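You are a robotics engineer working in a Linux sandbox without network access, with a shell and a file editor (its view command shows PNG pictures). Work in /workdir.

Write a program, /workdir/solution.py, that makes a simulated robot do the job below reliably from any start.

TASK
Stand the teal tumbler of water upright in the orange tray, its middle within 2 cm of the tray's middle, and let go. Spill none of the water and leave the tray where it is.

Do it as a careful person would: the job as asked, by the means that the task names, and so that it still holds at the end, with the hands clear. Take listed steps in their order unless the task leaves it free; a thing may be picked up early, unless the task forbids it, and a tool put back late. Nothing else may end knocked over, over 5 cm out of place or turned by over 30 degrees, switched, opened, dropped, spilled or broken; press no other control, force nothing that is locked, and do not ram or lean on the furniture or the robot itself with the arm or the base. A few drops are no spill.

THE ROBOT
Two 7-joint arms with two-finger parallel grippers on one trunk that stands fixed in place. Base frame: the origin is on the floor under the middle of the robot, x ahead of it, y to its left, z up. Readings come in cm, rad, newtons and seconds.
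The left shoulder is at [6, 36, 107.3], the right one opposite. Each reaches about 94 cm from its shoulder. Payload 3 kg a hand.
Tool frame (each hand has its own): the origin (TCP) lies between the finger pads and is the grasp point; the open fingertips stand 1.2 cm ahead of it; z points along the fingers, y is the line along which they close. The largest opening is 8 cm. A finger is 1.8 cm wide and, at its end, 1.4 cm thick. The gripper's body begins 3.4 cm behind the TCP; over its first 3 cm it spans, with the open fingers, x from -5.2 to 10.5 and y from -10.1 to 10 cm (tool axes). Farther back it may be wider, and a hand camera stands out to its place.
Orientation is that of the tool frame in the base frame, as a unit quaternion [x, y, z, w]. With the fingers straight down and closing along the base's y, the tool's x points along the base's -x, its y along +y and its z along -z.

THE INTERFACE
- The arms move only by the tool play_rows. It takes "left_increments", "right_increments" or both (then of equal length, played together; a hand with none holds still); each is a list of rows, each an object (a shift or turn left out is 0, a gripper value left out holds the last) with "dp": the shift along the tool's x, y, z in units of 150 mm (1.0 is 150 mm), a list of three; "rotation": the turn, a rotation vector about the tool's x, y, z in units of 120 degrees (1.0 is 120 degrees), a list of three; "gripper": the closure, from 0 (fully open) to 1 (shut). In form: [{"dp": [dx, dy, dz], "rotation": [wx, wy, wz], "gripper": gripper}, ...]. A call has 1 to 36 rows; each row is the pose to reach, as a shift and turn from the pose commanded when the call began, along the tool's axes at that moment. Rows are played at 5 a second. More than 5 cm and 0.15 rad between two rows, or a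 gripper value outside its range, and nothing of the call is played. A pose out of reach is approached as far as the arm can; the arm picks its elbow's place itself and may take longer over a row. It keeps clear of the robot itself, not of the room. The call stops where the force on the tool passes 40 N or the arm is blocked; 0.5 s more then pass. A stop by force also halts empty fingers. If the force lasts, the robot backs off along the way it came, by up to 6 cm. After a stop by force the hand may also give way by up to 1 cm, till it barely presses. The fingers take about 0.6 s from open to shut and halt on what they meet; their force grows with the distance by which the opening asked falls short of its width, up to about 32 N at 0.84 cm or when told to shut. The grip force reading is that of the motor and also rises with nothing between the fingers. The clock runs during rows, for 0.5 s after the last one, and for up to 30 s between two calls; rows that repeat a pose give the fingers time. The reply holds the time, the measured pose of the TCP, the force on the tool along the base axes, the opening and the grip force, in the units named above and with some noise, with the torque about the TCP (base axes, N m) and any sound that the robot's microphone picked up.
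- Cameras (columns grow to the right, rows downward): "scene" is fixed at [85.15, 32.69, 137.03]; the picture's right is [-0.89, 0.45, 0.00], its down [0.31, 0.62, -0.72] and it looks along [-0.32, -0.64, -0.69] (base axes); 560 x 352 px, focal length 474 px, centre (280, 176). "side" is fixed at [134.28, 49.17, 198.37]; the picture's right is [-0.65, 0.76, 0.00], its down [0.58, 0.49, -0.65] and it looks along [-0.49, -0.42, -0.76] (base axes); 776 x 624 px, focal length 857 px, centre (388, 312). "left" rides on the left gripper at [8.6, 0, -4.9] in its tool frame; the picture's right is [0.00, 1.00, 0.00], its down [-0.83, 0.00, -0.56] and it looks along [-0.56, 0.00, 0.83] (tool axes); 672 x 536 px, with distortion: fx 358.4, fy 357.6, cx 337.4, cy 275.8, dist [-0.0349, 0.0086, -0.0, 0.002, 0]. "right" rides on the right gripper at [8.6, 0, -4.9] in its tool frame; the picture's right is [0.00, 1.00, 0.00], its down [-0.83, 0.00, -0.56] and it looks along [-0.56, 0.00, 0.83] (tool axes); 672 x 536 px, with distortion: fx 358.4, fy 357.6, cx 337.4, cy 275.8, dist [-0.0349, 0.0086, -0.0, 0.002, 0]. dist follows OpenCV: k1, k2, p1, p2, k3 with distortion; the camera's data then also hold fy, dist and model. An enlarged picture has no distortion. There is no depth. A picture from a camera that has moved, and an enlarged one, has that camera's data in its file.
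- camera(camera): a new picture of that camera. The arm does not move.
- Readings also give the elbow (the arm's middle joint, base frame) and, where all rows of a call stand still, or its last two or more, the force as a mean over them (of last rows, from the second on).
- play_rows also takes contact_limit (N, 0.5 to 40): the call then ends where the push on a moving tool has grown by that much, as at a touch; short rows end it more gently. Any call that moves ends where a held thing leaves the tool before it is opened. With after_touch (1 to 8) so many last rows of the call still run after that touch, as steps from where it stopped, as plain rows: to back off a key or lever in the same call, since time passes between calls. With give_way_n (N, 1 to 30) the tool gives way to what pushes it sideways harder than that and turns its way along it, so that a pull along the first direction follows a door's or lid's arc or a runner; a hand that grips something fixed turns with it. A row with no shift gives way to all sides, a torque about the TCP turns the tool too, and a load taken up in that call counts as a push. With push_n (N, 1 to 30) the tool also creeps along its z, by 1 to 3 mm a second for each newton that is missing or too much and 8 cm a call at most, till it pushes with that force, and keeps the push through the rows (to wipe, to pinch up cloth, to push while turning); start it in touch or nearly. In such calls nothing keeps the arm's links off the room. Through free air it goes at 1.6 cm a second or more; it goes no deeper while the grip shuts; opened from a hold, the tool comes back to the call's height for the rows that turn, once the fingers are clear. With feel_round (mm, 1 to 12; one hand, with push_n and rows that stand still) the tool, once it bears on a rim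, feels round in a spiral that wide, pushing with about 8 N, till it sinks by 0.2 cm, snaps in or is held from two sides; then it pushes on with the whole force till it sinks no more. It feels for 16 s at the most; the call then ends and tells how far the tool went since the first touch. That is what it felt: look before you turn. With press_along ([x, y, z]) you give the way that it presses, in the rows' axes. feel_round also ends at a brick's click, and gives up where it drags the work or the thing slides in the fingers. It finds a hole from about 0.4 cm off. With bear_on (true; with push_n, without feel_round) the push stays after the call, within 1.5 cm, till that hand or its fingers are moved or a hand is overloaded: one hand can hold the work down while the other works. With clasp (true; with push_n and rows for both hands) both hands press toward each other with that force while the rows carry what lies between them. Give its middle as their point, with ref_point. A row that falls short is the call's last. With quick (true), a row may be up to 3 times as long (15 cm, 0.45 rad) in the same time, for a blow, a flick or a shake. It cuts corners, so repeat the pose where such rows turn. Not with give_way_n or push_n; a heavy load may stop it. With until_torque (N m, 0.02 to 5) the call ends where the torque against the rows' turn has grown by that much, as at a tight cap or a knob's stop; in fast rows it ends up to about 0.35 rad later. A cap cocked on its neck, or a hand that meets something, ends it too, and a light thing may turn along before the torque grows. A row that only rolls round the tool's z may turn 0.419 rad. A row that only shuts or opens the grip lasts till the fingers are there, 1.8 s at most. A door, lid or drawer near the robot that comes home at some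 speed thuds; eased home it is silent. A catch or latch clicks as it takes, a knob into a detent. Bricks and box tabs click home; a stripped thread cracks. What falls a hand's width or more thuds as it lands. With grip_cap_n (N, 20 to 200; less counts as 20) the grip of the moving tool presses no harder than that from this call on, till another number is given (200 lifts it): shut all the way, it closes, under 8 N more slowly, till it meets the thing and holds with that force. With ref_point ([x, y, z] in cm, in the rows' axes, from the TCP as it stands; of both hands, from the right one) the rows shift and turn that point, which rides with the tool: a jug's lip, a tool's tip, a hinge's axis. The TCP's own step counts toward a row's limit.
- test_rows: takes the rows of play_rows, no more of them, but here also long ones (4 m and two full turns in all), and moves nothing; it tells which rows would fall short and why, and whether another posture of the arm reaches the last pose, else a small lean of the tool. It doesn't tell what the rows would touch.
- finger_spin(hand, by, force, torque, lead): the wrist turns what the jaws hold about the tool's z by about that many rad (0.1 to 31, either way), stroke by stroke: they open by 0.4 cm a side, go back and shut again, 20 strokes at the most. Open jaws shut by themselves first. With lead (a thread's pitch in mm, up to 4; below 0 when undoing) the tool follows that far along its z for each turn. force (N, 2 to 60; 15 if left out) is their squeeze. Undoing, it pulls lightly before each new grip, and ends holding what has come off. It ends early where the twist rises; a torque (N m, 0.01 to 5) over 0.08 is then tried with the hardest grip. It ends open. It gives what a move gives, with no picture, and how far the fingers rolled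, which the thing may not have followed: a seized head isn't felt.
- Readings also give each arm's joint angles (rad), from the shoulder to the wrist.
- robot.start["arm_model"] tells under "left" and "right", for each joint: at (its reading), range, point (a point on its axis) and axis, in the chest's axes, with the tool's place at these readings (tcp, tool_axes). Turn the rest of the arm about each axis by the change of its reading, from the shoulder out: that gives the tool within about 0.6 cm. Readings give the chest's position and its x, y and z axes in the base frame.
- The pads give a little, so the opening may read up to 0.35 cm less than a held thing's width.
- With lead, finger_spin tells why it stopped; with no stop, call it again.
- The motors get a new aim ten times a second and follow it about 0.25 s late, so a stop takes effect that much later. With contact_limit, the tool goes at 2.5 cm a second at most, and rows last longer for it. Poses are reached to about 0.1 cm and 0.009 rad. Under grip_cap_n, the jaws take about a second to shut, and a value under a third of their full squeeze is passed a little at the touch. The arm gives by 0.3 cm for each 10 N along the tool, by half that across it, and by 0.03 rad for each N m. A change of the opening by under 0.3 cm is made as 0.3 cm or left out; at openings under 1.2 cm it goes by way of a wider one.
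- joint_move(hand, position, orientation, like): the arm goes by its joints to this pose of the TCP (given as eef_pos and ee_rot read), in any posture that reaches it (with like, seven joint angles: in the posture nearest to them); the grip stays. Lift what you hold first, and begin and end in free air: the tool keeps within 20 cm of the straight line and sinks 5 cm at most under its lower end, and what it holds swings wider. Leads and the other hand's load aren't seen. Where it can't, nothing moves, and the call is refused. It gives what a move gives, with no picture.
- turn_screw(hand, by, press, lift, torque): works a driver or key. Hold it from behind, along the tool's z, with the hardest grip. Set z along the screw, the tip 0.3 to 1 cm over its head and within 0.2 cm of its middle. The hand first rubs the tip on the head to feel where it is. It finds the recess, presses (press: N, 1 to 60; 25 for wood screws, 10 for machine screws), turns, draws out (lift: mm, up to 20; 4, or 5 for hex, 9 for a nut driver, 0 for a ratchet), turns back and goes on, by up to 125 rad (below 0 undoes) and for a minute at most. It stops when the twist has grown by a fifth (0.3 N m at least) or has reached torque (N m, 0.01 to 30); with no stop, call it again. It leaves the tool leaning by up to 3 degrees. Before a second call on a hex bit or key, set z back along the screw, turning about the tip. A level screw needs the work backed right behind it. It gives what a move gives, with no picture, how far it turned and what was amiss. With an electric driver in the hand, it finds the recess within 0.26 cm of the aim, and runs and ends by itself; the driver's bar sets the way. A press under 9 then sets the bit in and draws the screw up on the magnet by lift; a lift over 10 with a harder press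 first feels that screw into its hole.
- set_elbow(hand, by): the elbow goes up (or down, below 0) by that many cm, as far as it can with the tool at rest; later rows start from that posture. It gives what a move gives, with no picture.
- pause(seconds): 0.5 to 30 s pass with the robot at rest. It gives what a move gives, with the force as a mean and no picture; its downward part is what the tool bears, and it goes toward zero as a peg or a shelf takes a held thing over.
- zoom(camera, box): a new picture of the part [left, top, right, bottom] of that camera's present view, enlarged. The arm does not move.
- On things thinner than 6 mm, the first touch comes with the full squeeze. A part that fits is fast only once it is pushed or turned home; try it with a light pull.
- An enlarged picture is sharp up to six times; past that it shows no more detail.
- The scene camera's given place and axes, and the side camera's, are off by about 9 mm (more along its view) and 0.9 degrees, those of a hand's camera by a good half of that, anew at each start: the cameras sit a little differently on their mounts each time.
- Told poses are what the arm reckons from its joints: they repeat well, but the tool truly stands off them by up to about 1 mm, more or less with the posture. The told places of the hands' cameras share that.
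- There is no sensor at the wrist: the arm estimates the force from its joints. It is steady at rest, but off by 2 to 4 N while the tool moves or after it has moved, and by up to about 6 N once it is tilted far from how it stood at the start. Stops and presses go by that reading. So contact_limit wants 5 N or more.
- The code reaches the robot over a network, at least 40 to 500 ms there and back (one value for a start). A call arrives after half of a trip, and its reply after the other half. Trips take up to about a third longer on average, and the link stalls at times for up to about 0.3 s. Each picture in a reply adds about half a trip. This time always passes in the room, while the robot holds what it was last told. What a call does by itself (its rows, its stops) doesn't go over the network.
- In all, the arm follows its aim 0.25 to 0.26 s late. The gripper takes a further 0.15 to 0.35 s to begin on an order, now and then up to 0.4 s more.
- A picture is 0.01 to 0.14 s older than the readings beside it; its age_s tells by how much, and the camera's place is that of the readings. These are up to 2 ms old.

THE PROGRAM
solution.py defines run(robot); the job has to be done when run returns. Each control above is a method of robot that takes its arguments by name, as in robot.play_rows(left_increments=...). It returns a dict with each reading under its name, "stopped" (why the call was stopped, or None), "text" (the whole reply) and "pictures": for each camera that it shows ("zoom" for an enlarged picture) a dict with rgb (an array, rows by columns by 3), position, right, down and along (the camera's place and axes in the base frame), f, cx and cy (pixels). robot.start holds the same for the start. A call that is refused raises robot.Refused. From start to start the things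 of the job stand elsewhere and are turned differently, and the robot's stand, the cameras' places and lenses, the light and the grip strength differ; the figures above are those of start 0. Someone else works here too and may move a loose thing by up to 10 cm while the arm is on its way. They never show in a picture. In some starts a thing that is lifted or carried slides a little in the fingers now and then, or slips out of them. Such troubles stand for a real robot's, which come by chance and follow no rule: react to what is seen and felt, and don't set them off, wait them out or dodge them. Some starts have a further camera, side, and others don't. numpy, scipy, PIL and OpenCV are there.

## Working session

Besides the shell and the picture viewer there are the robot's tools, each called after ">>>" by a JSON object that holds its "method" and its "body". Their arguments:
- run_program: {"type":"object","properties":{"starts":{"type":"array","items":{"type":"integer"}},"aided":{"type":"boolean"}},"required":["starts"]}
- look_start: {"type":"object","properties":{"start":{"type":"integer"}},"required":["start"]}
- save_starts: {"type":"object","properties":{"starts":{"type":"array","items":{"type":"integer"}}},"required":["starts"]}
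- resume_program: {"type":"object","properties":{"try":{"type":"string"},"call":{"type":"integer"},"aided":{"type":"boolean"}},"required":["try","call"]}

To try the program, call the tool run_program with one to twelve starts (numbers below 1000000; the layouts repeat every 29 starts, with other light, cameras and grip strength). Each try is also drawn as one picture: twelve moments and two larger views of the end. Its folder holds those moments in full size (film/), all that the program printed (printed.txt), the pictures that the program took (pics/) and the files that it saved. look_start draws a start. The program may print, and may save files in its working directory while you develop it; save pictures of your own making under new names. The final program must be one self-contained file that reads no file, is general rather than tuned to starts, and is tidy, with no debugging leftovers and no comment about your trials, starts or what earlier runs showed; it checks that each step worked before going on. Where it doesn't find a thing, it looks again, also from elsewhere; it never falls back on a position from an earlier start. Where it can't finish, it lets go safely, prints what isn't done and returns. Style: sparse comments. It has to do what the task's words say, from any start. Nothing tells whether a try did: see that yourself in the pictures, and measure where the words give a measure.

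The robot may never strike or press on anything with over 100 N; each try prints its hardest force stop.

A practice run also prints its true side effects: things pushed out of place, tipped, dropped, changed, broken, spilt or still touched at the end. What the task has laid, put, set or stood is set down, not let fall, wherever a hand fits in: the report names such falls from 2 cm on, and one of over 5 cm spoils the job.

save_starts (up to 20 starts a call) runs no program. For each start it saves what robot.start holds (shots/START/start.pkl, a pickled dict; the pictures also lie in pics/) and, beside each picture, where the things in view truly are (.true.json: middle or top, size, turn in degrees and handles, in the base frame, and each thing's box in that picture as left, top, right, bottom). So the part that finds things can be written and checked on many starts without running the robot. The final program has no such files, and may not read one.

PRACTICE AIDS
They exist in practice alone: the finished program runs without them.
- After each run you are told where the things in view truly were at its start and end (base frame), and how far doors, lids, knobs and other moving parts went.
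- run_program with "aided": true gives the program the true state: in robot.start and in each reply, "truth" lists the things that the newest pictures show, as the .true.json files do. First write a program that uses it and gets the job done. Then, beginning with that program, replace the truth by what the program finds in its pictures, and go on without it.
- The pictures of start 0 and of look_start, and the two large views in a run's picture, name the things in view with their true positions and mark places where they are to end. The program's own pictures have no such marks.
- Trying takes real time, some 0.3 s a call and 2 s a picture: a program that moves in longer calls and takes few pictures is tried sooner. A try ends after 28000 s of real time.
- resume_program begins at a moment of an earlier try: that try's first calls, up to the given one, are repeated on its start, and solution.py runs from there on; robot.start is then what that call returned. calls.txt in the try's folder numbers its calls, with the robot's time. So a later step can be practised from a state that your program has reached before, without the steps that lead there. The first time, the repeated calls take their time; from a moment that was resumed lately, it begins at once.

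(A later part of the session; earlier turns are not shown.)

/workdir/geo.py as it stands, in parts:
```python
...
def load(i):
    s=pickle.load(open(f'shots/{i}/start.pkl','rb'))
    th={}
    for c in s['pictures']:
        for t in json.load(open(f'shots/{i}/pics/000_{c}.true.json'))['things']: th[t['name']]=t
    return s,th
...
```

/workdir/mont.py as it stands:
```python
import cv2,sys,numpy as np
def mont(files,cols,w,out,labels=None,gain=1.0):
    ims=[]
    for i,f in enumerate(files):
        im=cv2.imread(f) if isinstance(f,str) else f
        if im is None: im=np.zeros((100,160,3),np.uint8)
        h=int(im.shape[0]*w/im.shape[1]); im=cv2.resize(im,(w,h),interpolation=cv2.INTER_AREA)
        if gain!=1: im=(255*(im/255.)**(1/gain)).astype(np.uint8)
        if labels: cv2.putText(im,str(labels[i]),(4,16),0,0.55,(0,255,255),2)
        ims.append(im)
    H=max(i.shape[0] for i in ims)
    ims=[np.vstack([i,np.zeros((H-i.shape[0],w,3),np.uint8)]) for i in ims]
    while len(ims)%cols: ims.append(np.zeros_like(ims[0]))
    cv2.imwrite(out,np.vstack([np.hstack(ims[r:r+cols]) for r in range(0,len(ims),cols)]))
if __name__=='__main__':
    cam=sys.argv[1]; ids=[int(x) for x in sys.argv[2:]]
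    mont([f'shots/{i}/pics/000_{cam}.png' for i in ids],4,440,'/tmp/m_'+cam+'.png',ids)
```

>>> {"method": "run_program", "body": {"starts": [0,2,9,12,15,20,11,25], "aided": true}}

```text
start 0: the program ran to its end; ended at 64 s after 45 calls; force stops 0; side effects: none; picture: runs/004_start0/film.png
truly, at the start (base frame, cm): teal tumbler middle [65.4, -31.3, 70.1], turned -23.0 degrees; tray top [80.8, -9.7, 65.5], turned -136.0 degrees; flush knob middle [69.8, -31.3, 104.4], slid to -0.0 (shut 0.0, open 0.8); orange tray middle [80.8, -9.7, 68.0], turned -136.0 degrees
truly, at the end (base frame, cm): teal tumbler middle [80.8, -9.8, 70.5], turned 5.0 degrees; tray top [80.8, -9.7, 65.5], turned -136.0 degrees; orange tray middle [80.8, -9.7, 68.0], turned -136.0 degrees; flush knob middle [69.8, -31.3, 104.4], slid to -0.0 (shut 0.0, open 0.8); hand spray lever middle [82.5, 0.7, 47.3], turned to -0.0 degrees (shut 0.0, open 8.0); angle valve knob middle [75.7, -0.4, 45.9], turned to 0.0 degrees (shut 0.0, open 90.0)
truly, parts that move: flush knob slides from 0 (shut) to 8 (open) mm: -0 at the start, -0 to -0 on the way, -0 at the end; toilet lid turns from 0 (shut) to 98 (open) degrees: -0 at the start, -0 to -0 on the way, -0 at the end; toilet seat turns from 0 (shut) to 96 (open) degrees: -0 at the start, -0 to -0 on the way, -0 at the end; angle valve knob turns from 0 (shut) to 90 (open) degrees: 0 at the start, 0 to 0 on the way, 0 at the end; hand spray lever turns from 0 (shut) to 8 (open) degrees: -0 at the start, -0 to -0 on the way, -0 at the end
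## park play_rows None
   err [-0.04  0.04  0.08] [0. 0. 0.]
## v0 play_rows None
   err [ 0.03 -0.02 -0.04] [-0.17 -0.08 -0.1 ]
## v0 camera None
## v1 play_rows None
   err [-0.01  0.01 -0.01] [ 0.17  0.1  -0.18]
## v1 camera None
## v2 play_rows None
   err [ 0.02 -0.    0.01] [ 0.29 -0.03  0.23]
## v2 camera None
## v3 play_rows None
   err [-0.05 -0.02  0.01] [-0.21  0.09  0.23]
## v3 camera None
## v4 play_rows None
   err [0.05 0.02 0.02] [-0.08 -0.33 -0.05]
## v4 camera None
## v5 play_rows None
   err [-0.06 -0.03 -0.03] [ 0.08  0.14 -0.25]
## v5 camera None
## v6 play_rows None
   err [-0.02  0.07  0.08] [-0.13  0.09  0.39]
## v6 camera None
## pre play_rows None
   err [ 0.   -0.05 -0.03] [-0.17 -0.08 -0.1 ]
## pre camera None
## pre2 play_rows None
   err [ 0.02  0.02 -0.06] [ 0.01  0.35 -0.09]
## near play_rows None
   err [-0.04 -0.02 -0.04] [ 0.16  0.05 -0.13]
## near camera None
## at play_rows None
   err [ 0.05 -0.05  0.01] [ 0.16  0.05 -0.13]
## at camera None
## at camera None
## grip play_rows None
## grip camera None
## lift1 play_rows None
   err [0.04 0.05 0.05] [ 0.14  0.06 -0.03]
## lift2 play_rows None
   err [ 0.   -0.   -0.02] [ 0.14  0.06 -0.03]
## lift2 camera None
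## carry play_rows None
   err [-0.09  0.07 -0.16] [-0.23 -0.18  0.13]
## carry camera None
## carry camera None
## carry camera None
## carry2 play_rows None
   err [-0.02 -0.09  0.07] [-0.01  0.26  0.05]
## lower play_rows None
   err [0.03 0.08 0.01] [ 0.28 -0.16  0.01]
## lower camera None
## set play_rows stopped in row 11 (right hand): the force on the tool changed by as much as was asked; the commanded pose now lies on the row's line, as far along as the tool got
   err [-0.01  0.01  0.35] [-0.01 -0.22  0.18]
## p pause None
## set camera None
## open play_rows None
## open camera None
## back play_rows None
   err [0.03 0.04 0.01] [ 0.02  0.   -0.29]
## back camera None
## back2 play_rows None
   err [-0.05  0.06 -0.07] [-0.15 -0.06  0.08]
## back2 camera None
## back2 camera None

start 2: the program ran to its end; ended at 55 s after 45 calls; force stops 0; side effects: none; picture: runs/004_start2/film.png
truly, at the start (base frame, cm): teal tumbler middle [75.5, 13.4, 70.1], turned 84.0 degrees; tray top [68.9, 35.3, 65.5], turned -91.0 degrees; flush knob middle [76.5, 12.2, 104.4], slid to -0.0 (shut 0.0, open 0.8); orange tray middle [68.9, 35.3, 68.0], turned -91.0 degrees; tap lever middle [70.0, 80.0, 110.1], turned to 0.0 degrees (shut 0.0, open 90.0)
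truly, at the end (base frame, cm): teal tumbler middle [68.9, 35.3, 70.5], turned 84.0 degrees; tray top [69.0, 35.2, 65.5], turned -91.0 degrees; orange tray middle [69.0, 35.2, 68.0], turned -91.0 degrees; flush knob middle [76.5, 12.2, 104.4], slid to -0.0 (shut 0.0, open 0.8); hand spray lever middle [62.9, 43.8, 47.3], turned to -0.0 degrees (shut 0.0, open 8.0); angle valve knob middle [58.9, 38.2, 45.9], turned to 0.0 degrees (shut 0.0, open 90.0); chrome hand spray middle [60.1, 43.8, 45.1], turned -90.0 degrees
truly, parts that move: flush knob slides from 0 (shut) to 8 (open) mm: -0 at the start, -0 to -0 on the way, -0 at the end; tap lever turns from 0 (shut) to 90 (open) degrees: 0 at the start, 0 to 0 on the way, 0 at the end; angle valve knob turns from 0 (shut) to 90 (open) degrees: 0 at the start, 0 to 0 on the way, 0 at the end; toilet lid turns from 0 (shut) to 98 (open) degrees: -0 at the start, -0 to -0 on the way, -0 at the end; hand spray lever turns from 0 (shut) to 8 (open) degrees: -0 at the start, -0 to -0 on the way, -0 at the end; toilet seat turns from 0 (shut) to 96 (open) degrees: -0 at the start, -0 to -0 on the way, -0 at the end
## park play_rows None
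   err [ 0.    0.   -0.03] [0. 0. 0.]
## v0 play_rows None
   err [ 0.04 -0.04  0.06] [-0.17  0.18 -0.27]
## v0 camera None
## v1 play_rows None
   err [-0.07  0.03 -0.04] [ 0.07 -0.29  0.43]
## v1 camera None
## v2 play_rows None
   err [ 0.05  0.04 -0.05] [ 0.28  0.17 -0.38]
## v2 camera None
## v3 play_rows None
   err [-0.07  0.01  0.03] [-0.11 -0.11  0.46]
## v3 camera None
## v4 play_rows None
   err [ 0.05 -0.07  0.08] [-0.14  0.2  -0.36]
## v4 camera None
## v5 play_rows None
   err [ 0.01  0.07 -0.05] [ 0.1  -0.15  0.01]
## v5 camera None
## v6 play_rows None
   err [ 0.05 -0.05  0.08] [0.11 0.23 0.04]
## v6 camera None
## pre play_rows None
   err [-0.08  0.02 -0.02] [-0.07 -0.29  0.34]
## pre camera None
## pre2 play_rows None
   err [ 0.05  0.01 -0.05] [-0.22  0.18 -0.05]
## near play_rows None
   err [-0.03 -0.03  0.01] [-0.22  0.18 -0.05]
## near camera None
## at play_rows None
   err [-0.02 -0.03  0.06] [ 0.36 -0.29 -0.04]
## at camera None
## at camera None
## grip play_rows None
## grip camera None
## lift1 play_rows None
   err [ 0.03  0.01 -0.03] [ 0.39  0.18 -0.15]
## lift2 play_rows None
   err [-0.1   0.02 -0.03] [-0.2   0.04 -0.16]
## lift2 camera None
## carry play_rows None
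   err [ 0.    0.05 -0.03] [-0.16  0.04  0.2 ]
## carry camera None
## carry camera None
## carry camera None
## carry2 play_rows None
   err [ 0.   -0.12  0.01] [-0.16  0.04  0.2 ]
## lower play_rows None
   err [0.08 0.08 0.  ] [ 0.3  -0.41 -0.29]
## lower camera None
## set play_rows stopped in row 11 (left hand): the force on the tool changed by as much as was asked; the commanded pose now lies on the row's line, as far along as the tool got
   err [-0.03  0.03  0.35] [0.29 0.04 0.3 ]
## p pause None
## set camera None
## open play_rows None
## open camera None
## back play_rows None
   err [-0.03 -0.04 -0.01] [ 0.31 -0.07  0.19]
## back camera None
## back2 play_rows None
   err [-0.    0.05  0.02] [-0.23  0.23 -0.34]
## back2 camera None
## back2 camera None

start 9: the program ran to its end; ended at 67 s after 45 calls; force stops 0; side effects: none; picture: runs/004_start9/film.png
truly, at the start (base frame, cm): teal tumbler middle [74.9, -11.9, 70.1], turned 129.0 degrees; tray top [73.9, 35.3, 65.5], turned -91.0 degrees; flush knob middle [81.5, 12.2, 104.4], slid to -0.0 (shut 0.0, open 0.8); orange tray middle [73.9, 35.3, 68.0], turned -91.0 degrees
truly, at the end (base frame, cm): teal tumbler middle [73.9, 35.3, 70.5], turned 128.0 degrees; tray top [73.9, 35.2, 65.5], turned -91.0 degrees; orange tray middle [73.9, 35.2, 68.0], turned -91.0 degrees; flush knob middle [81.5, 12.2, 104.4], slid to -0.0 (shut 0.0, open 0.8); hand spray lever middle [67.9, 43.8, 47.3], turned to -0.0 degrees (shut 0.0, open 8.0); angle valve knob middle [63.9, 38.2, 45.9], turned to 0.0 degrees (shut 0.0, open 90.0); chrome hand spray middle [65.1, 43.8, 45.1], turned -90.0 degrees
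truly, parts that move: flush knob slides from 0 (shut) to 8 (open) mm: -0 at the start, -0 to -0 on the way, -0 at the end; hand spray lever turns from 0 (shut) to 8 (open) degrees: -0 at the start, -0 to -0 on the way, -0 at the end; angle valve knob turns from 0 (shut) to 90 (open) degrees: 0 at the start, 0 to 0 on the way, 0 at the end
## park play_rows None
   err [-0.03 -0.04 -0.02] [ 0.   -0.11 -0.  ]
## v0 play_rows None
   err [ 0.02 -0.02 -0.03] [-0.05  0.04  0.22]
## v0 camera None
## v1 play_rows None
   err [-0.04  0.    0.01] [-0.18 -0.05 -0.33]
## v1 camera None
## v2 play_rows None
   err [ 0.01  0.   -0.02] [0.42 0.12 0.13]
## v2 camera None
## v3 play_rows None
   err [0.03 0.04 0.02] [-0.11 -0.11  0.  ]
## v3 camera None
## v4 play_rows None
   err [-0.03 -0.03  0.03] [-0.   -0.02 -0.11]
## v4 camera None
## v5 play_rows None
   err [ 0.04  0.01 -0.05] [ 0.09 -0.15  0.12]
## v5 camera None
## v6 play_rows None
   err [-0.03 -0.02  0.1 ] [-0.07  0.27 -0.15]
## v6 camera None
## pre play_rows None
   err [ 0.05  0.03 -0.04] [-0.05 -0.29  0.22]
## pre camera None
## pre2 play_rows None
   err [-0.04 -0.04 -0.07] [0.06 0.29 0.25]
## near play_rows None
   err [-0.05 -0.04  0.06] [ 0.07 -0.07 -0.34]
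## near camera None
## at play_rows None
   err [ 0.02  0.02 -0.06] [-0.39  0.18  0.15]
## at camera None
## at camera None
## grip play_rows None
## grip camera None
## lift1 play_rows None
   err [ 0.02  0.04 -0.05] [ 0.14 -0.07 -0.09]
## lift2 play_rows None
   err [-0.05 -0.02  0.03] [ 0.14 -0.07 -0.09]
## lift2 camera None
## carry play_rows None
   err [-0.16  0.03 -0.24] [-0.21  0.18  0.42]
## carry camera None
## carry camera None
## carry camera None
## carry2 play_rows None
   err [-0.05  0.07 -0.01] [-0.22 -0.18 -0.05]
## lower play_rows None
   err [ 0.03 -0.04  0.  ] [ 0.27  0.18 -0.17]
## lower camera None
## set play_rows stopped in row 12 (left hand): the force on the tool changed by as much as was asked; the commanded pose now lies on the row's line, as far along as the tool got
   err [0.04 0.04 0.32] [-0.29 -0.07 -0.3 ]
## p pause None
## set camera None
## open play_rows None
## open camera None
## back play_rows None
   err [-0.04 -0.12  0.01] [0.29 0.18 0.3 ]
## back camera None
## back2 play_rows None
   err [-0.03  0.05  0.02] [-0.11 -0.34 -0.23]
## back2 camera None
## back2 camera None

start 12: the program ran to its end; ended at 55 s after 45 calls; force stops 0; side effects: none; picture: runs/004_start12/film.png
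truly, at the start (base frame, cm): teal tumbler middle [81.1, -14.7, 70.1], turned -69.0 degrees; tray top [72.2, 12.0, 65.5], turned 93.0 degrees; orange tray middle [72.2, 12.0, 68.0], turned 93.0 degrees; flush knob middle [81.5, 7.2, 104.4], slid to -0.0 (shut 0.0, open 0.8)
truly, at the end (base frame, cm): teal tumbler middle [72.3, 12.0, 70.5], turned -44.0 degrees; tray top [72.2, 12.0, 65.5], turned 93.0 degrees; flush knob middle [81.5, 7.2, 104.4], slid to -0.0 (shut 0.0, open 0.8); orange tray middle [72.2, 12.0, 68.0], turned 93.0 degrees
truly, parts that move: flush knob slides from 0 (shut) to 8 (open) mm: -0 at the start, -0 to -0 on the way, -0 at the end; angle valve knob turns from 0 (shut) to 90 (open) degrees: 0 at the start, 0 to 0 on the way, 0 at the end; hand spray lever turns from 0 (shut) to 8 (open) degrees: -0 at the start, -0 to -0 on the way, -0 at the end; toilet seat turns from 0 (shut) to 96 (open) degrees: -0 at the start, -0 to -0 on the way, -0 at the end; toilet lid turns from 0 (shut) to 98 (open) degrees: -0 at the start, -0 to -0 on the way, -0 at the end
## park play_rows None
   err [-0.04  0.06  0.  ] [-0.11 -0.11  0.  ]
## v0 play_rows None
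   err [0.01 0.   0.01] [-0.11  0.04 -0.02]
## v0 camera None
## v1 play_rows None
   err [ 0.04 -0.01  0.  ] [ 0.17 -0.03 -0.26]
## v1 camera None
## v2 play_rows None
   err [0.01 0.01 0.01] [0.02 0.03 0.41]
## v2 camera None
## v3 play_rows None
   err [-0.08  0.04  0.02] [ 0.11  0.23 -0.23]
## v3 camera None
## v4 play_rows None
   err [ 0.05 -0.13 -0.07] [-0.22 -0.3   0.22]
## v4 camera None
## v5 play_rows None
   err [ 0.    0.11 -0.04] [ 0.11 -0.16 -0.1 ]
## v5 camera None
## v6 play_rows None
   err [-0.06 -0.04  0.12] [-0.03  0.38 -0.25]
## v6 camera None
## pre play_rows None
   err [ 0.03  0.01 -0.01] [-0.36 -0.41  0.04]
## pre camera None
## pre2 play_rows None
   err [0.03 0.03 0.02] [0.22 0.18 0.05]
## near play_rows None
   err [ 0.05 -0.02 -0.07] [0.22 0.29 0.05]
## near camera None
## at play_rows None
   err [-0.05  0.   -0.05] [-0.22 -0.29 -0.05]
## at camera None
## at camera None
## grip play_rows None
## grip camera None
## lift1 play_rows None
   err [-0.03 -0.03  0.  ] [ 0.22 -0.07  0.05]
## lift2 play_rows None
   err [0.02 0.03 0.07] [0.11 0.18 0.02]
## lift2 camera None
## carry play_rows None
   err [ 0.05 -0.04 -0.18] [-0.23  0.12 -0.09]
## carry camera None
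## carry camera None
## carry camera None
## carry2 play_rows None
   err [-0.04  0.08  0.07] [-0.2  -0.01 -0.07]
## lower play_rows None
   err [ 0.07  0.   -0.03] [ 0.33 -0.24 -0.1 ]
## lower camera None
## set play_rows None
   err [-0.01  0.    0.3 ] [-0.22 -0.27  0.27]
## p pause None
## set camera None
## open play_rows None
## open camera None
## back play_rows None
   err [-0.04  0.01 -0.24] [-0.19  0.1   0.28]
## back camera None
## back2 play_rows None
   err [ 0.02 -0.03 -0.02] [ 0.    0.   -0.46]
## back2 camera None
## back2 camera None

start 15: the program ran to its end; ended at 55 s after 45 calls; force stops 0; side effects: none; picture: runs/004_start15/film.png
truly, at the start (base frame, cm): teal tumbler middle [76.2, 12.4, 70.1], turned 169.0 degrees; tray top [69.0, 35.2, 65.5], turned -91.0 degrees; orange tray middle [69.0, 35.2, 68.0], turned -91.0 degrees; flush knob middle [76.5, 12.2, 104.4], slid to -0.0 (shut 0.0, open 0.8); hand spray lever middle [62.9, 43.8, 47.3], turned to -0.0 degrees (shut 0.0, open 8.0); chrome hand spray middle [60.1, 43.8, 45.1], turned -90.0 degrees; angle valve knob middle [58.9, 38.2, 45.9], turned to 0.0 degrees (shut 0.0, open 90.0); inlet hose middle [73.7, -41.5, 60.9]
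truly, at the end (base frame, cm): teal tumbler middle [69.0, 35.2, 70.5], turned 168.0 degrees; tray top [69.0, 35.2, 65.5], turned -91.0 degrees; orange tray middle [69.0, 35.2, 68.0], turned -91.0 degrees; washer inlet knob middle [73.2, -43.5, 100.0], turned to 0.0 degrees (shut 0.0, open 90.0); flush knob middle [76.5, 12.2, 104.4], slid to -0.0 (shut 0.0, open 0.8); hand spray lever middle [62.9, 43.8, 47.3], turned to -0.0 degrees (shut 0.0, open 8.0); angle valve knob middle [58.9, 38.2, 45.9], turned to 0.0 degrees (shut 0.0, open 90.0); chrome hand spray middle [60.1, 43.8, 45.1], turned -90.0 degrees
truly, parts that move: flush knob slides from 0 (shut) to 8 (open) mm: -0 at the start, -0 to -0 on the way, -0 at the end; hand spray lever turns from 0 (shut) to 8 (open) degrees: -0 at the start, -0 to -0 on the way, -0 at the end; angle valve knob turns from 0 (shut) to 90 (open) degrees: 0 at the start, 0 to 0 on the way, 0 at the end; toilet lid turns from 0 (shut) to 98 (open) degrees: -0 at the start, -0 to -0 on the way, -0 at the end; toilet seat turns from 0 (shut) to 96 (open) degrees: -0 at the start, -0 to -0 on the way, -0 at the end; washer inlet knob turns from 0 (shut) to 90 (open) degrees: 0 at the start, 0 to 0 on the way, 0 at the end
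## park play_rows None
   err [0.   0.03 0.04] [0. 0. 0.]
## v0 play_rows None
   err [ 0.   -0.06 -0.02] [0.09 0.18 0.14]
## v0 camera None
## v1 play_rows None
   err [-0.01  0.08  0.01] [-0.18 -0.05 -0.33]
## v1 camera None
## v2 play_rows None
   err [ 0.03 -0.07  0.01] [ 0.34 -0.14  0.26]
## v2 camera None
## v3 play_rows None
   err [0.02 0.01 0.05] [-0.34  0.    0.11]
## v3 camera None
## v4 play_rows None
   err [-0.05  0.1  -0.05] [-0.15  0.18 -0.12]
## v4 camera None
## v5 play_rows None
   err [ 0.    0.   -0.03] [ 0.48 -0.1  -0.19]
## v5 camera None
## v6 play_rows None
   err [-0.02 -0.09  0.04] [-0.48  0.23  0.31]
## v6 camera None
## pre play_rows None
   err [ 0.06  0.05 -0.05] [ 0.41 -0.18 -0.26]
## pre camera None
## pre2 play_rows None
   err [-0.03  0.05  0.04] [-0.16 -0.41  0.2 ]
## near play_rows None
   err [ 0.05 -0.04  0.  ] [-0.2   0.18 -0.16]
## near camera None
## at play_rows None
   err [-0.03 -0.03 -0.02] [0.31 0.29 0.19]
## at camera None
## at camera None
## grip play_rows None
## grip camera None
## lift1 play_rows None
   err [-0.02  0.    0.02] [-0.2  -0.18 -0.16]
## lift2 play_rows None
   err [ 0.06 -0.05 -0.02] [ 0.27  0.29 -0.17]
## lift2 camera None
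## carry play_rows None
   err [-0.09 -0.01 -0.03] [-0.27  0.04  0.17]
## carry camera None
## carry camera None
## carry camera None
## carry2 play_rows None
   err [ 0.03  0.05 -0.04] [ 0.31 -0.41  0.19]
## lower play_rows None
   err [-0.03  0.    0.06] [ 0.05  0.04 -0.22]
## lower camera None
## set play_rows stopped in row 10 (left hand): the force on the tool changed by as much as was asked; the commanded pose now lies on the row's line, as far along as the tool got
   err [0.   0.02 0.33] [ 0.05  0.04 -0.22]
## p pause None
## set camera None
## open play_rows None
## open camera None
## back play_rows None
   err [ 0.06  0.   -0.01] [ 0.04 -0.07  0.36]
## back camera None
## back2 play_rows None
   err [-0.05 -0.04  0.06] [-0.23  0.23 -0.11]
## back2 camera None
## back2 camera None

start 20: the program ran to its end; ended at 55 s after 45 calls; force stops 0; side effects: none; picture: runs/004_start20/film.png
truly, at the start (base frame, cm): teal tumbler middle [61.2, -29.6, 70.1], turned -128.0 degrees; tray top [80.9, -7.6, 65.5], turned 47.0 degrees; flush knob middle [69.8, -31.3, 104.4], slid to -0.0 (shut 0.0, open 0.8); orange tray middle [80.9, -7.6, 68.0], turned 47.0 degrees
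truly, at the end (base frame, cm): teal tumbler middle [80.9, -7.6, 70.5], turned -102.0 degrees; tray top [80.9, -7.6, 65.5], turned 47.0 degrees; orange tray middle [80.9, -7.6, 68.0], turned 47.0 degrees; flush knob middle [69.8, -31.3, 104.4], slid to -0.0 (shut 0.0, open 0.8); hand spray lever middle [82.5, 0.7, 47.3], turned to -0.0 degrees (shut 0.0, open 8.0); angle valve knob middle [75.7, -0.4, 45.9], turned to 0.0 degrees (shut 0.0, open 90.0); chrome hand spray middle [80.5, 2.6, 45.1], turned -135.0 degrees
truly, parts that move: flush knob slides from 0 (shut) to 8 (open) mm: -0 at the start, -0 to -0 on the way, -0 at the end; toilet lid turns from 0 (shut) to 98 (open) degrees: -0 at the start, -0 to -0 on the way, -0 at the end; toilet seat turns from 0 (shut) to 96 (open) degrees: -0 at the start, -0 to -0 on the way, -0 at the end; angle valve knob turns from 0 (shut) to 90 (open) degrees: 0 at the start, 0 to 0 on the way, 0 at the end; hand spray lever turns from 0 (shut) to 8 (open) degrees: -0 at the start, -0 to -0 on the way, -0 at the end
## park play_rows None
   err [-0.02  0.04  0.01] [-0.11 -0.11  0.  ]
## v0 play_rows None
   err [ 0.04 -0.01 -0.02] [ 0.05 -0.15 -0.01]
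## v0 camera None
## v1 play_rows None
   err [-0.05 -0.02  0.  ] [ 0.1   0.02 -0.18]
## v1 camera None
## v2 play_rows None
   err [-0.01 -0.02  0.01] [ 0.05 -0.02  0.18]
## v2 camera None
## v3 play_rows None
   err [0.02 0.07 0.06] [-0.04 -0.11 -0.13]
## v3 camera None
## v4 play_rows None
   err [-0.06 -0.02 -0.06] [-0.12  0.16  0.29]
## v4 camera None
## v5 play_rows None
   err [0.   0.02 0.01] [-0.18  0.17 -0.17]
## v5 camera None
## v6 play_rows None
   err [ 0.04 -0.02  0.01] [ 0.02 -0.13  0.1 ]
## v6 camera None
## pre play_rows None
   err [ 0.01 -0.02  0.  ] [ 0.06  0.09 -0.16]
## pre camera None
## pre2 play_rows None
   err [0.01 0.01 0.  ] [ 0.16  0.05 -0.13]
## near play_rows None
   err [-0.03  0.07  0.01] [ 0.03 -0.14  0.09]
## near camera None
## at play_rows None
   err [ 0.    0.   -0.05] [ 0.01 -0.1   0.24]
## at camera None
## at camera None
## grip play_rows None
## grip camera None
## lift1 play_rows None
   err [ 0.07 -0.06 -0.04] [0.27 0.15 0.13]
## lift2 play_rows None
   err [-0.04  0.05  0.03] [-0.27 -0.04 -0.12]
## lift2 camera None
## carry play_rows None
   err [ 0.07 -0.03 -0.02] [-0.1   0.14 -0.21]
## carry camera None
## carry camera None
## carry camera None
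## carry2 play_rows None
   err [-0.04  0.05  0.02] [-0.03  0.01 -0.07]
## lower play_rows None
   err [0.03 0.   0.1 ] [ 0.34 -0.14  0.27]
## lower camera None
## set play_rows stopped in row 5 (right hand): the force on the tool changed by as much as was asked; the commanded pose now lies on the row's line, as far along as the tool got
   err [0.03 0.   1.4 ] [ 0.23 -0.12  0.25]
## p pause None
## set camera None
## open play_rows None
## open camera None
## back play_rows None
   err [0.01 0.06 0.03] [-0.23  0.05 -0.23]
## back camera None
## back2 play_rows None
   err [-0.    0.01 -0.06] [ 0.21 -0.09 -0.03]
## back2 camera None
## back2 camera None

start 11: the program ran to its end; ended at 80 s after 45 calls; force stops 0; side effects: none; picture: runs/004_start11/film.png
truly, at the start (base frame, cm): teal tumbler middle [70.6, -12.6, 70.1], turned -37.0 degrees; tray top [66.7, 33.2, 65.5], turned 91.0 degrees; washer lid middle [42.2, -68.0, 62.4], turned to -0.0 degrees (shut 0.0, open 104.0); orange tray middle [66.7, 33.2, 68.0], turned 91.0 degrees; flush knob middle [76.5, 12.2, 104.4], slid to -0.0 (shut 0.0, open 0.8); wash timer middle [70.1, -64.2, 64.1], turned to 0.0 degrees (shut 0.0, open 270.0); drain dial middle [70.1, -80.0, 64.1], turned to 0.0 degrees (shut 0.0, open 60.0); washer inlet knob middle [73.2, -43.5, 100.0], turned to 0.0 degrees (shut 0.0, open 90.0); inlet hose middle [73.7, -41.5, 60.9]
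truly, at the end (base frame, cm): teal tumbler middle [66.9, 33.3, 70.5], turned -37.0 degrees; tray top [66.7, 33.2, 65.5], turned 91.0 degrees; orange tray middle [66.7, 33.2, 68.0], turned 91.0 degrees; washer inlet knob middle [73.2, -43.5, 100.0], turned to 0.0 degrees (shut 0.0, open 90.0); flush knob middle [76.5, 12.2, 104.4], slid to -0.0 (shut 0.0, open 0.8); hand spray lever middle [62.9, 43.8, 47.3], turned to -0.0 degrees (shut 0.0, open 8.0); angle valve knob middle [58.9, 38.2, 45.9], turned to 0.0 degrees (shut 0.0, open 90.0); chrome hand spray middle [60.1, 43.8, 45.1], turned -90.0 degrees
truly, parts that move: washer lid turns from 0 (shut) to 104 (open) degrees: -0 at the start, -0 to -0 on the way, -0 at the end; flush knob slides from 0 (shut) to 8 (open) mm: -0 at the start, -0 to -0 on the way, -0 at the end; wash timer turns from 0 (shut) to 270 (open) degrees: 0 at the start, 0 to 0 on the way, 0 at the end; drain dial turns from 0 (shut) to 60 (open) degrees: 0 at the start, 0 to 0 on the way, 0 at the end; washer inlet knob turns from 0 (shut) to 90 (open) degrees: 0 at the start, 0 to 0 on the way, 0 at the end; angle valve knob turns from 0 (shut) to 90 (open) degrees: 0 at the start, 0 to 0 on the way, 0 at the end; hand spray lever turns from 0 (shut) to 8 (open) degrees: -0 at the start, -0 to -0 on the way, -0 at the end
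## park play_rows None
   err [-0.02  0.07 -0.01] [ 0.   -0.11  0.  ]
## v0 play_rows None
   err [0.   0.04 0.  ] [ 0.09 -0.07  0.14]
## v0 camera None
## v1 play_rows None
   err [ 0.03 -0.05  0.05] [-0.1   0.04 -0.06]
## v1 camera None
## v2 play_rows None
   err [ 0.   -0.04  0.  ] [-0.28  0.07  0.09]
## v2 camera None
## v3 play_rows None
   err [-0.05  0.07  0.  ] [ 0.34  0.11 -0.23]
## v3 camera None
## v4 play_rows None
   err [ 0.01 -0.03 -0.03] [-0.34 -0.2   0.08]
## v4 camera None
## v5 play_rows None
   err [ 0.   -0.04 -0.01] [0.48 0.01 0.04]
## v5 camera None
## v6 play_rows None
   err [0.   0.05 0.03] [-0.11  0.12 -0.04]
## v6 camera None
## pre play_rows None
   err [ 0.    0.   -0.02] [-0.27 -0.07  0.17]
## pre camera None
## pre2 play_rows None
   err [ 0.    0.   -0.02] [ 0.14 -0.07 -0.09]
## near play_rows None
   err [ 0.11 -0.02  0.  ] [ 0.14 -0.07 -0.09]
## near camera None
## at play_rows None
   err [-0.08 -0.05  0.  ] [-0.2   0.29 -0.16]
## at camera None
## at camera None
## grip play_rows None
## grip camera None
## lift1 play_rows None
   err [-0.04  0.01  0.04] [ 0.27 -0.07 -0.17]
## lift2 play_rows None
   err [ 0.03 -0.05 -0.05] [-0.19 -0.07  0.31]
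## lift2 camera None
## carry play_rows None
   err [ 0.04 -0.03  0.05] [ 0.16 -0.18 -0.2 ]
## carry camera None
## carry camera None
## carry camera None
## carry2 play_rows None
   err [0.02 0.08 0.04] [-0.3   0.04  0.29]
## lower play_rows None
   err [-0.02 -0.05 -0.06] [ 0.05 -0.07 -0.22]
## lower camera None
## set play_rows stopped in row 12 (left hand): the force on the tool changed by as much as was asked; the commanded pose now lies on the row's line, as far along as the tool got
   err [0.03 0.04 0.35] [ 0.16 -0.07 -0.2 ]
## p pause None
## set camera None
## open play_rows None
## open camera None
## back play_rows None
   err [ 0.03 -0.1  -0.03] [-0.02  0.04  0.11]
## back camera None
## back2 play_rows None
   err [0.05 0.08 0.05] [-0.23  0.    0.11]
## back2 camera None
## back2 camera None

start 25: the program ran to its end; ended at 76 s after 45 calls; force stops 0; side effects: none; picture: runs/004_start25/film.png
truly, at the start (base frame, cm): teal tumbler middle [76.2, -1.9, 70.1], turned -6.0 degrees; tray top [69.0, 35.2, 65.5], turned -91.0 degrees; orange tray middle [69.0, 35.2, 68.0], turned -91.0 degrees; flush knob middle [76.5, 12.2, 104.4], slid to -0.0 (shut 0.0, open 0.8)
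truly, at the end (base frame, cm): teal tumbler middle [75.0, -2.1, 70.1], turned 1.0 degrees; tray top [69.0, 35.2, 65.5], turned -91.0 degrees; orange tray middle [69.0, 35.2, 68.0], turned -91.0 degrees; flush knob middle [76.5, 12.2, 104.4], slid to -0.0 (shut 0.0, open 0.8); hand spray lever middle [62.9, 43.8, 47.3], turned to -0.0 degrees (shut 0.0, open 8.0); angle valve knob middle [58.9, 38.2, 45.9], turned to 0.0 degrees (shut 0.0, open 90.0); chrome hand spray middle [60.1, 43.8, 45.1], turned -90.0 degrees
truly, parts that move: flush knob slides from 0 (shut) to 8 (open) mm: -0 at the start, -0 to -0 on the way, -0 at the end; angle valve knob turns from 0 (shut) to 90 (open) degrees: 0 at the start, 0 to 0 on the way, 0 at the end; hand spray lever turns from 0 (shut) to 8 (open) degrees: -0 at the start, -0 to -0 on the way, -0 at the end
## park play_rows None
   err [0.   0.01 0.01] [0. 0. 0.]
## v0 play_rows None
   err [ 0.    0.02 -0.04] [-0.17  0.18 -0.27]
## v0 camera None
## v1 play_rows None
   err [-0.05  0.01  0.05] [ 0.17 -0.16  0.11]
## v1 camera None
## v2 play_rows None
   err [ 0.01 -0.09 -0.02] [0.08 0.04 0.17]
## v2 camera None
## v3 play_rows None
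   err [-0.03  0.1   0.06] [-0.34  0.   -0.23]
## v3 camera None
## v4 play_rows None
   err [ 0.11  0.06 -0.01] [ 0.37 -0.19  0.03]
## v4 camera None
## v5 play_rows None
   err [-0.05 -0.1  -0.04] [-0.23  0.02  0.2 ]
## v5 camera None
## v6 play_rows None
   err [-0.02 -0.05  0.06] [-0.11  0.27 -0.04]
## v6 camera None
## pre play_rows None
   err [0.09 0.18 0.02] [ 0.14  0.04 -0.09]
## pre camera None
## pre2 play_rows None
   err [-0.07 -0.11 -0.01] [ 0.14  0.04 -0.09]
## near play_rows None
   err [ 0.    0.08 -0.05] [ 0.14  0.18 -0.09]
## near camera None
## at play_rows None
   err [-0.03  0.    0.01] [-0.16 -0.29  0.2 ]
## at camera None
## at camera None
## grip play_rows None
## grip camera None
## lift1 play_rows None
   err [0.   0.03 0.03] [-0.16 -0.29  0.2 ]
## lift2 play_rows stopped in row 7 (left hand): the held thing left the tool; the commanded pose is now the measured one
   err [ 0.84 -0.06 -1.74] [ 0.19  0.04 -0.31]
## lift2 camera None
## carry play_rows None
   err [ 0.05 -0.03 -0.05] [0.11 0.07 0.02]
## carry camera None
## carry camera None
## carry camera None
## carry2 play_rows None
   err [-0.04 -0.05  0.07] [0.22 0.04 0.05]
## lower play_rows None
   err [0.04 0.04 0.01] [-0.39 -0.07  0.15]
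## lower camera None
## set play_rows None
   err [-0.03 -0.04 -0.03] [-0.06  0.04 -0.25]
## p pause None
## set camera None
## open play_rows None
## open camera None
## back play_rows None
   err [-0.03  0.01  0.01] [-0.06  0.04 -0.25]
## back camera None
## back2 play_rows None
   err [ 0.01 -0.06  0.01] [0.   0.   0.23]
## back2 camera None
## back2 camera None
```

```bash
cd /workdir; cat > showlog.py <<'E'
import pickle,sys,numpy as np
def show(d,frm=None):
    s,log=pickle.load(open(f'runs/{d}/log.pkl','rb'))
    h=[list(r['pictures'])[0] for t,n,r in log if n=='camera'][0]
    on=frm is None
    for tag,name,r in log:
        on|=tag==frm
        if not on: continue
        T=[(t['centre'],t['tilt']) for t in r.get('truth',[]) if t['name']=='teal tumbler']
        if name=='camera': print('    cam',tag,T)
        else: print(tag,r.get('clock'),r.get(h+'_eef_pos'),r.get(h+'_wrist_force'),r.get(h+'_gripper_width'),r.get(h+'_finger_force'),T,[k for k in r if 'sound' in k], (r['stopped'] or '')[:70])
    return log
if __name__=='__main__':
    for d in sys.argv[2:]: print(d); log=show(d,sys.argv[1])
E
python3 showlog.py at 004_start25 004_start20; python3 - <<'E'
import pickle
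s,log=pickle.load(open('runs/004_start25/log.pkl','rb'))
for t,n,r in log:
    if t=='lift2' and n=='play_rows': print(r['text'], r.keys())
E
cat > logmont.py <<'E'
import pickle,sys
from mont import mont
s,log=pickle.load(open(f'runs/{sys.argv[1]}/log.pkl','rb'))
ims=[];lab=[]
for t,n,r in log:
    for c,p in r['pictures'].items(): ims.append(p['rgb'][...,::-1].copy()); lab.append(t+' '+c)
mont(ims,5,380,'/tmp/a.png',lab,gain=float(sys.argv[2]) if len(sys.argv)>2 else 1)
E
python3 logmont.py 004_start20
```

```text
004_start25
at 36.5 [76.17, -1.9, 73.31] [-0.9, 0.4, 2.0] 7.99 0.1 [([76.2, -1.9, 70.1], 0)] [] 
    cam at [([76.2, -1.9, 70.1], 0)]
    cam at [([76.2, -1.9, 70.1], 0)]
grip 40.5 [76.17, -1.92, 73.32] [-1.1, 0.3, 2.0] 7.17 18.0 [([76.2, -1.9, 70.1], 0)] [] 
    cam grip [([76.2, -1.9, 70.1], 0)]
lift1 42.9 [76.2, -1.87, 74.83] [1.2, 0.3, -0.9] 7.17 18.2 [([76.2, -1.9, 71.6], 0)] [] 
lift2 45.3 [74.04, -1.96, 79.56] [1.7, -0.1, -0.4] 5.07 0.0 [([75.0, -2.1, 70.1], 0)] [] stopped in row 7 (left hand): the held thing left the tool; the comman
    cam lift2 [([75.0, -2.1, 70.1], 0)]
carry 53.0 [69.05, 35.17, 81.25] [0.5, 0.6, 0.9] 0.0 20.4 [([75.0, -2.1, 70.1], 0)] [] 
    cam carry [([75.0, -2.1, 70.1], 0)]
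    cam carry [([75.0, -2.1, 70.1], 0)]
    cam carry [([75.0, -2.1, 70.1], 0)]
carry2 56.5 [68.96, 35.15, 81.37] [1.0, 0.8, 1.0] 0.0 20.6 [([75.0, -2.1, 70.1], 0)] [] 
lower 59.6 [69.04, 35.24, 74.71] [1.1, 1.9, 1.8] 0.0 20.0 [([75.0, -2.1, 70.1], 0)] [] 
    cam lower [([75.0, -2.1, 70.1], 0)]
set 63.5 [68.97, 35.16, 73.37] [-1.3, 0.5, 0.9] 0.0 20.4 [([75.0, -2.1, 70.1], 0)] [] 
p 65.4 [68.98, 35.16, 73.38] [-1.1, 0.4, 1.0] 0.0 20.4 [([75.0, -2.1, 70.1], 0)] [] 
    cam set [([75.0, -2.1, 70.1], 0)]
open 68.6 [68.98, 35.16, 73.38] [-1.2, 0.5, 0.8] 7.96 0.0 [([75.0, -2.1, 70.1], 0)] [] 
    cam open [([75.0, -2.1, 70.1], 0)]
back 72.5 [59.97, 35.21, 80.71] [0.6, 1.3, 1.6] 7.96 0.1 [([75.0, -2.1, 70.1], 0)] [] 
    cam back [([75.0, -2.1, 70.1], 0)]
back2 75.1 [59.01, 35.14, 89.71] [0.9, 1.5, 0.1] 7.96 0.0 [([75.0, -2.1, 70.1], 0)] [] 
    cam back2 [([75.0, -2.1, 70.1], 0)]
    cam back2 [([75.0, -2.1, 70.1], 0)]
004_start20
at 27.5 [61.2, -29.6, 73.25] [-0.4, 0.7, -0.4] 7.99 0.1 [([61.2, -29.6, 70.1], 0)] [] 
    cam at [([61.2, -29.6, 70.1], 0)]
    cam at [([61.2, -29.6, 70.1], 0)]
grip 30.3 [61.19, -29.62, 73.24] [-0.3, 0.8, -0.2] 7.16 19.1 [([61.2, -29.6, 70.1], 0)] [] 
    cam grip [([61.2, -29.6, 70.1], 0)]
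lift1 32.5 [61.27, -29.66, 74.76] [-2.1, -0.2, -1.3] 7.26 19.6 [([61.2, -29.7, 70.5], 0)] [] 
lift2 35.0 [59.04, -27.43, 81.33] [-1.3, -0.1, -0.9] 7.26 19.0 [([59.0, -27.5, 77.0], 1)] [] 
    cam lift2 [([59.0, -27.5, 77.0], 1)]
carry 40.6 [80.97, -7.63, 81.28] [-1.5, 0.4, -0.5] 7.26 19.2 [([81.0, -7.6, 77.0], 0)] [] 
    cam carry [([81.0, -7.6, 77.0], 0)]
    cam carry [([81.0, -7.6, 77.0], 0)]
    cam carry [([81.0, -7.6, 77.0], 0)]
carry2 42.1 [80.86, -7.55, 81.32] [-1.5, -0.2, -0.5] 7.26 19.3 [([80.9, -7.6, 77.0], 0)] [] 
lower 44.9 [80.93, -7.6, 74.8] [-2.1, -0.5, 2.0] 7.26 19.1 [([80.9, -7.6, 70.5], 0)] [] 
    cam lower [([80.9, -7.6, 70.5], 0)]
set 46.5 [80.93, -7.6, 74.8] [-2.6, -0.7, 2.2] 7.26 18.8 [([80.9, -7.6, 70.5], 0)] [] stopped in row 5 (right hand): the force on the tool changed by as muc
p 48.1 [80.93, -7.6, 74.8] [-2.8, -0.9, 1.8] 7.26 19.2 [([80.9, -7.6, 70.5], 0)] [] 
    cam set [([80.9, -7.6, 70.5], 0)]
open 50.0 [80.93, -7.6, 74.8] [-2.6, -0.7, 1.8] 7.99 0.1 [([80.9, -7.6, 70.5], 0)] [] 
    cam open [([80.9, -7.6, 70.5], 0)]
back 52.9 [72.45, -4.46, 80.73] [-0.8, 1.3, -0.3] 7.99 0.0 [([80.9, -7.6, 70.5], 0)] [] 
    cam back [([80.9, -7.6, 70.5], 0)]
back2 55.2 [71.5, -4.17, 89.64] [-2.3, -0.5, 0.9] 7.99 0.0 [([80.9, -7.6, 70.5], 0)] [] 
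    cam back2 [([80.9, -7.6, 70.5], 0)]
    cam back2 [([80.9, -7.6, 70.5], 0)]
clock: 45.3
left_eef_pos: [74.04, -1.96, 79.56]
left_ee_rot: [0.003, 0.976, 0.001, 0.216]
left_wrist_force: [1.7, -0.1, -0.4]
left_wrist_torque: [0.13, 0.08, 0.01]
left_gripper_width: 5.07
left_finger_force: 0.0
left_joint angles: [0.546, 0.958, -0.042, 1.438, -0.469, 0.405, 0.923]
left_elbow: [32.32, 20.42, 118.7]
right_eef_pos: [42.02, -35.97, 101.99]
right_ee_rot: [0.001, 1.0, 0.0, 0.001]
right_wrist_force: [1.8, 0.6, 1.8]
right_wrist_torque: [0.08, 0.24, 0.03]
right_gripper_width: 7.99
right_finger_force: 0.1
right_joint angles: [0.122, -0.527, -0.124, 2.726, -0.077, 0.937, 0.063]
right_elbow: [-2.61, -38.1, 138.7]
left joints allow a turn about the tool's z of: [4.887, -1.92]
chest position: [0.02, 0.0, 107.3]
chest axes: [[1.0, 0.0, 0.0], [0.0, 1.0, 0.0], [0.0, 0.0, 1.0]]
stopped in row 7 (left hand): the held thing left the tool; the commanded pose is now the measured one dict_keys(['stopped', 'text', 'clock', 'left_eef_pos', 'left_ee_rot', 'left_wrist_force', 'left_wrist_torque', 'left_gripper_width', 'left_finger_force', 'left_joint angles', 'left_elbow', 'right_eef_pos', 'right_ee_rot', 'right_wrist_force', 'right_wrist_torque', 'right_gripper_width', 'right_finger_force', 'right_joint angles', 'right_elbow', "left joints allow a turn about the tool's z of", 'chest position', 'chest axes', 'stopped in row 7 (left hand)', 'truth', 'pictures'])
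```

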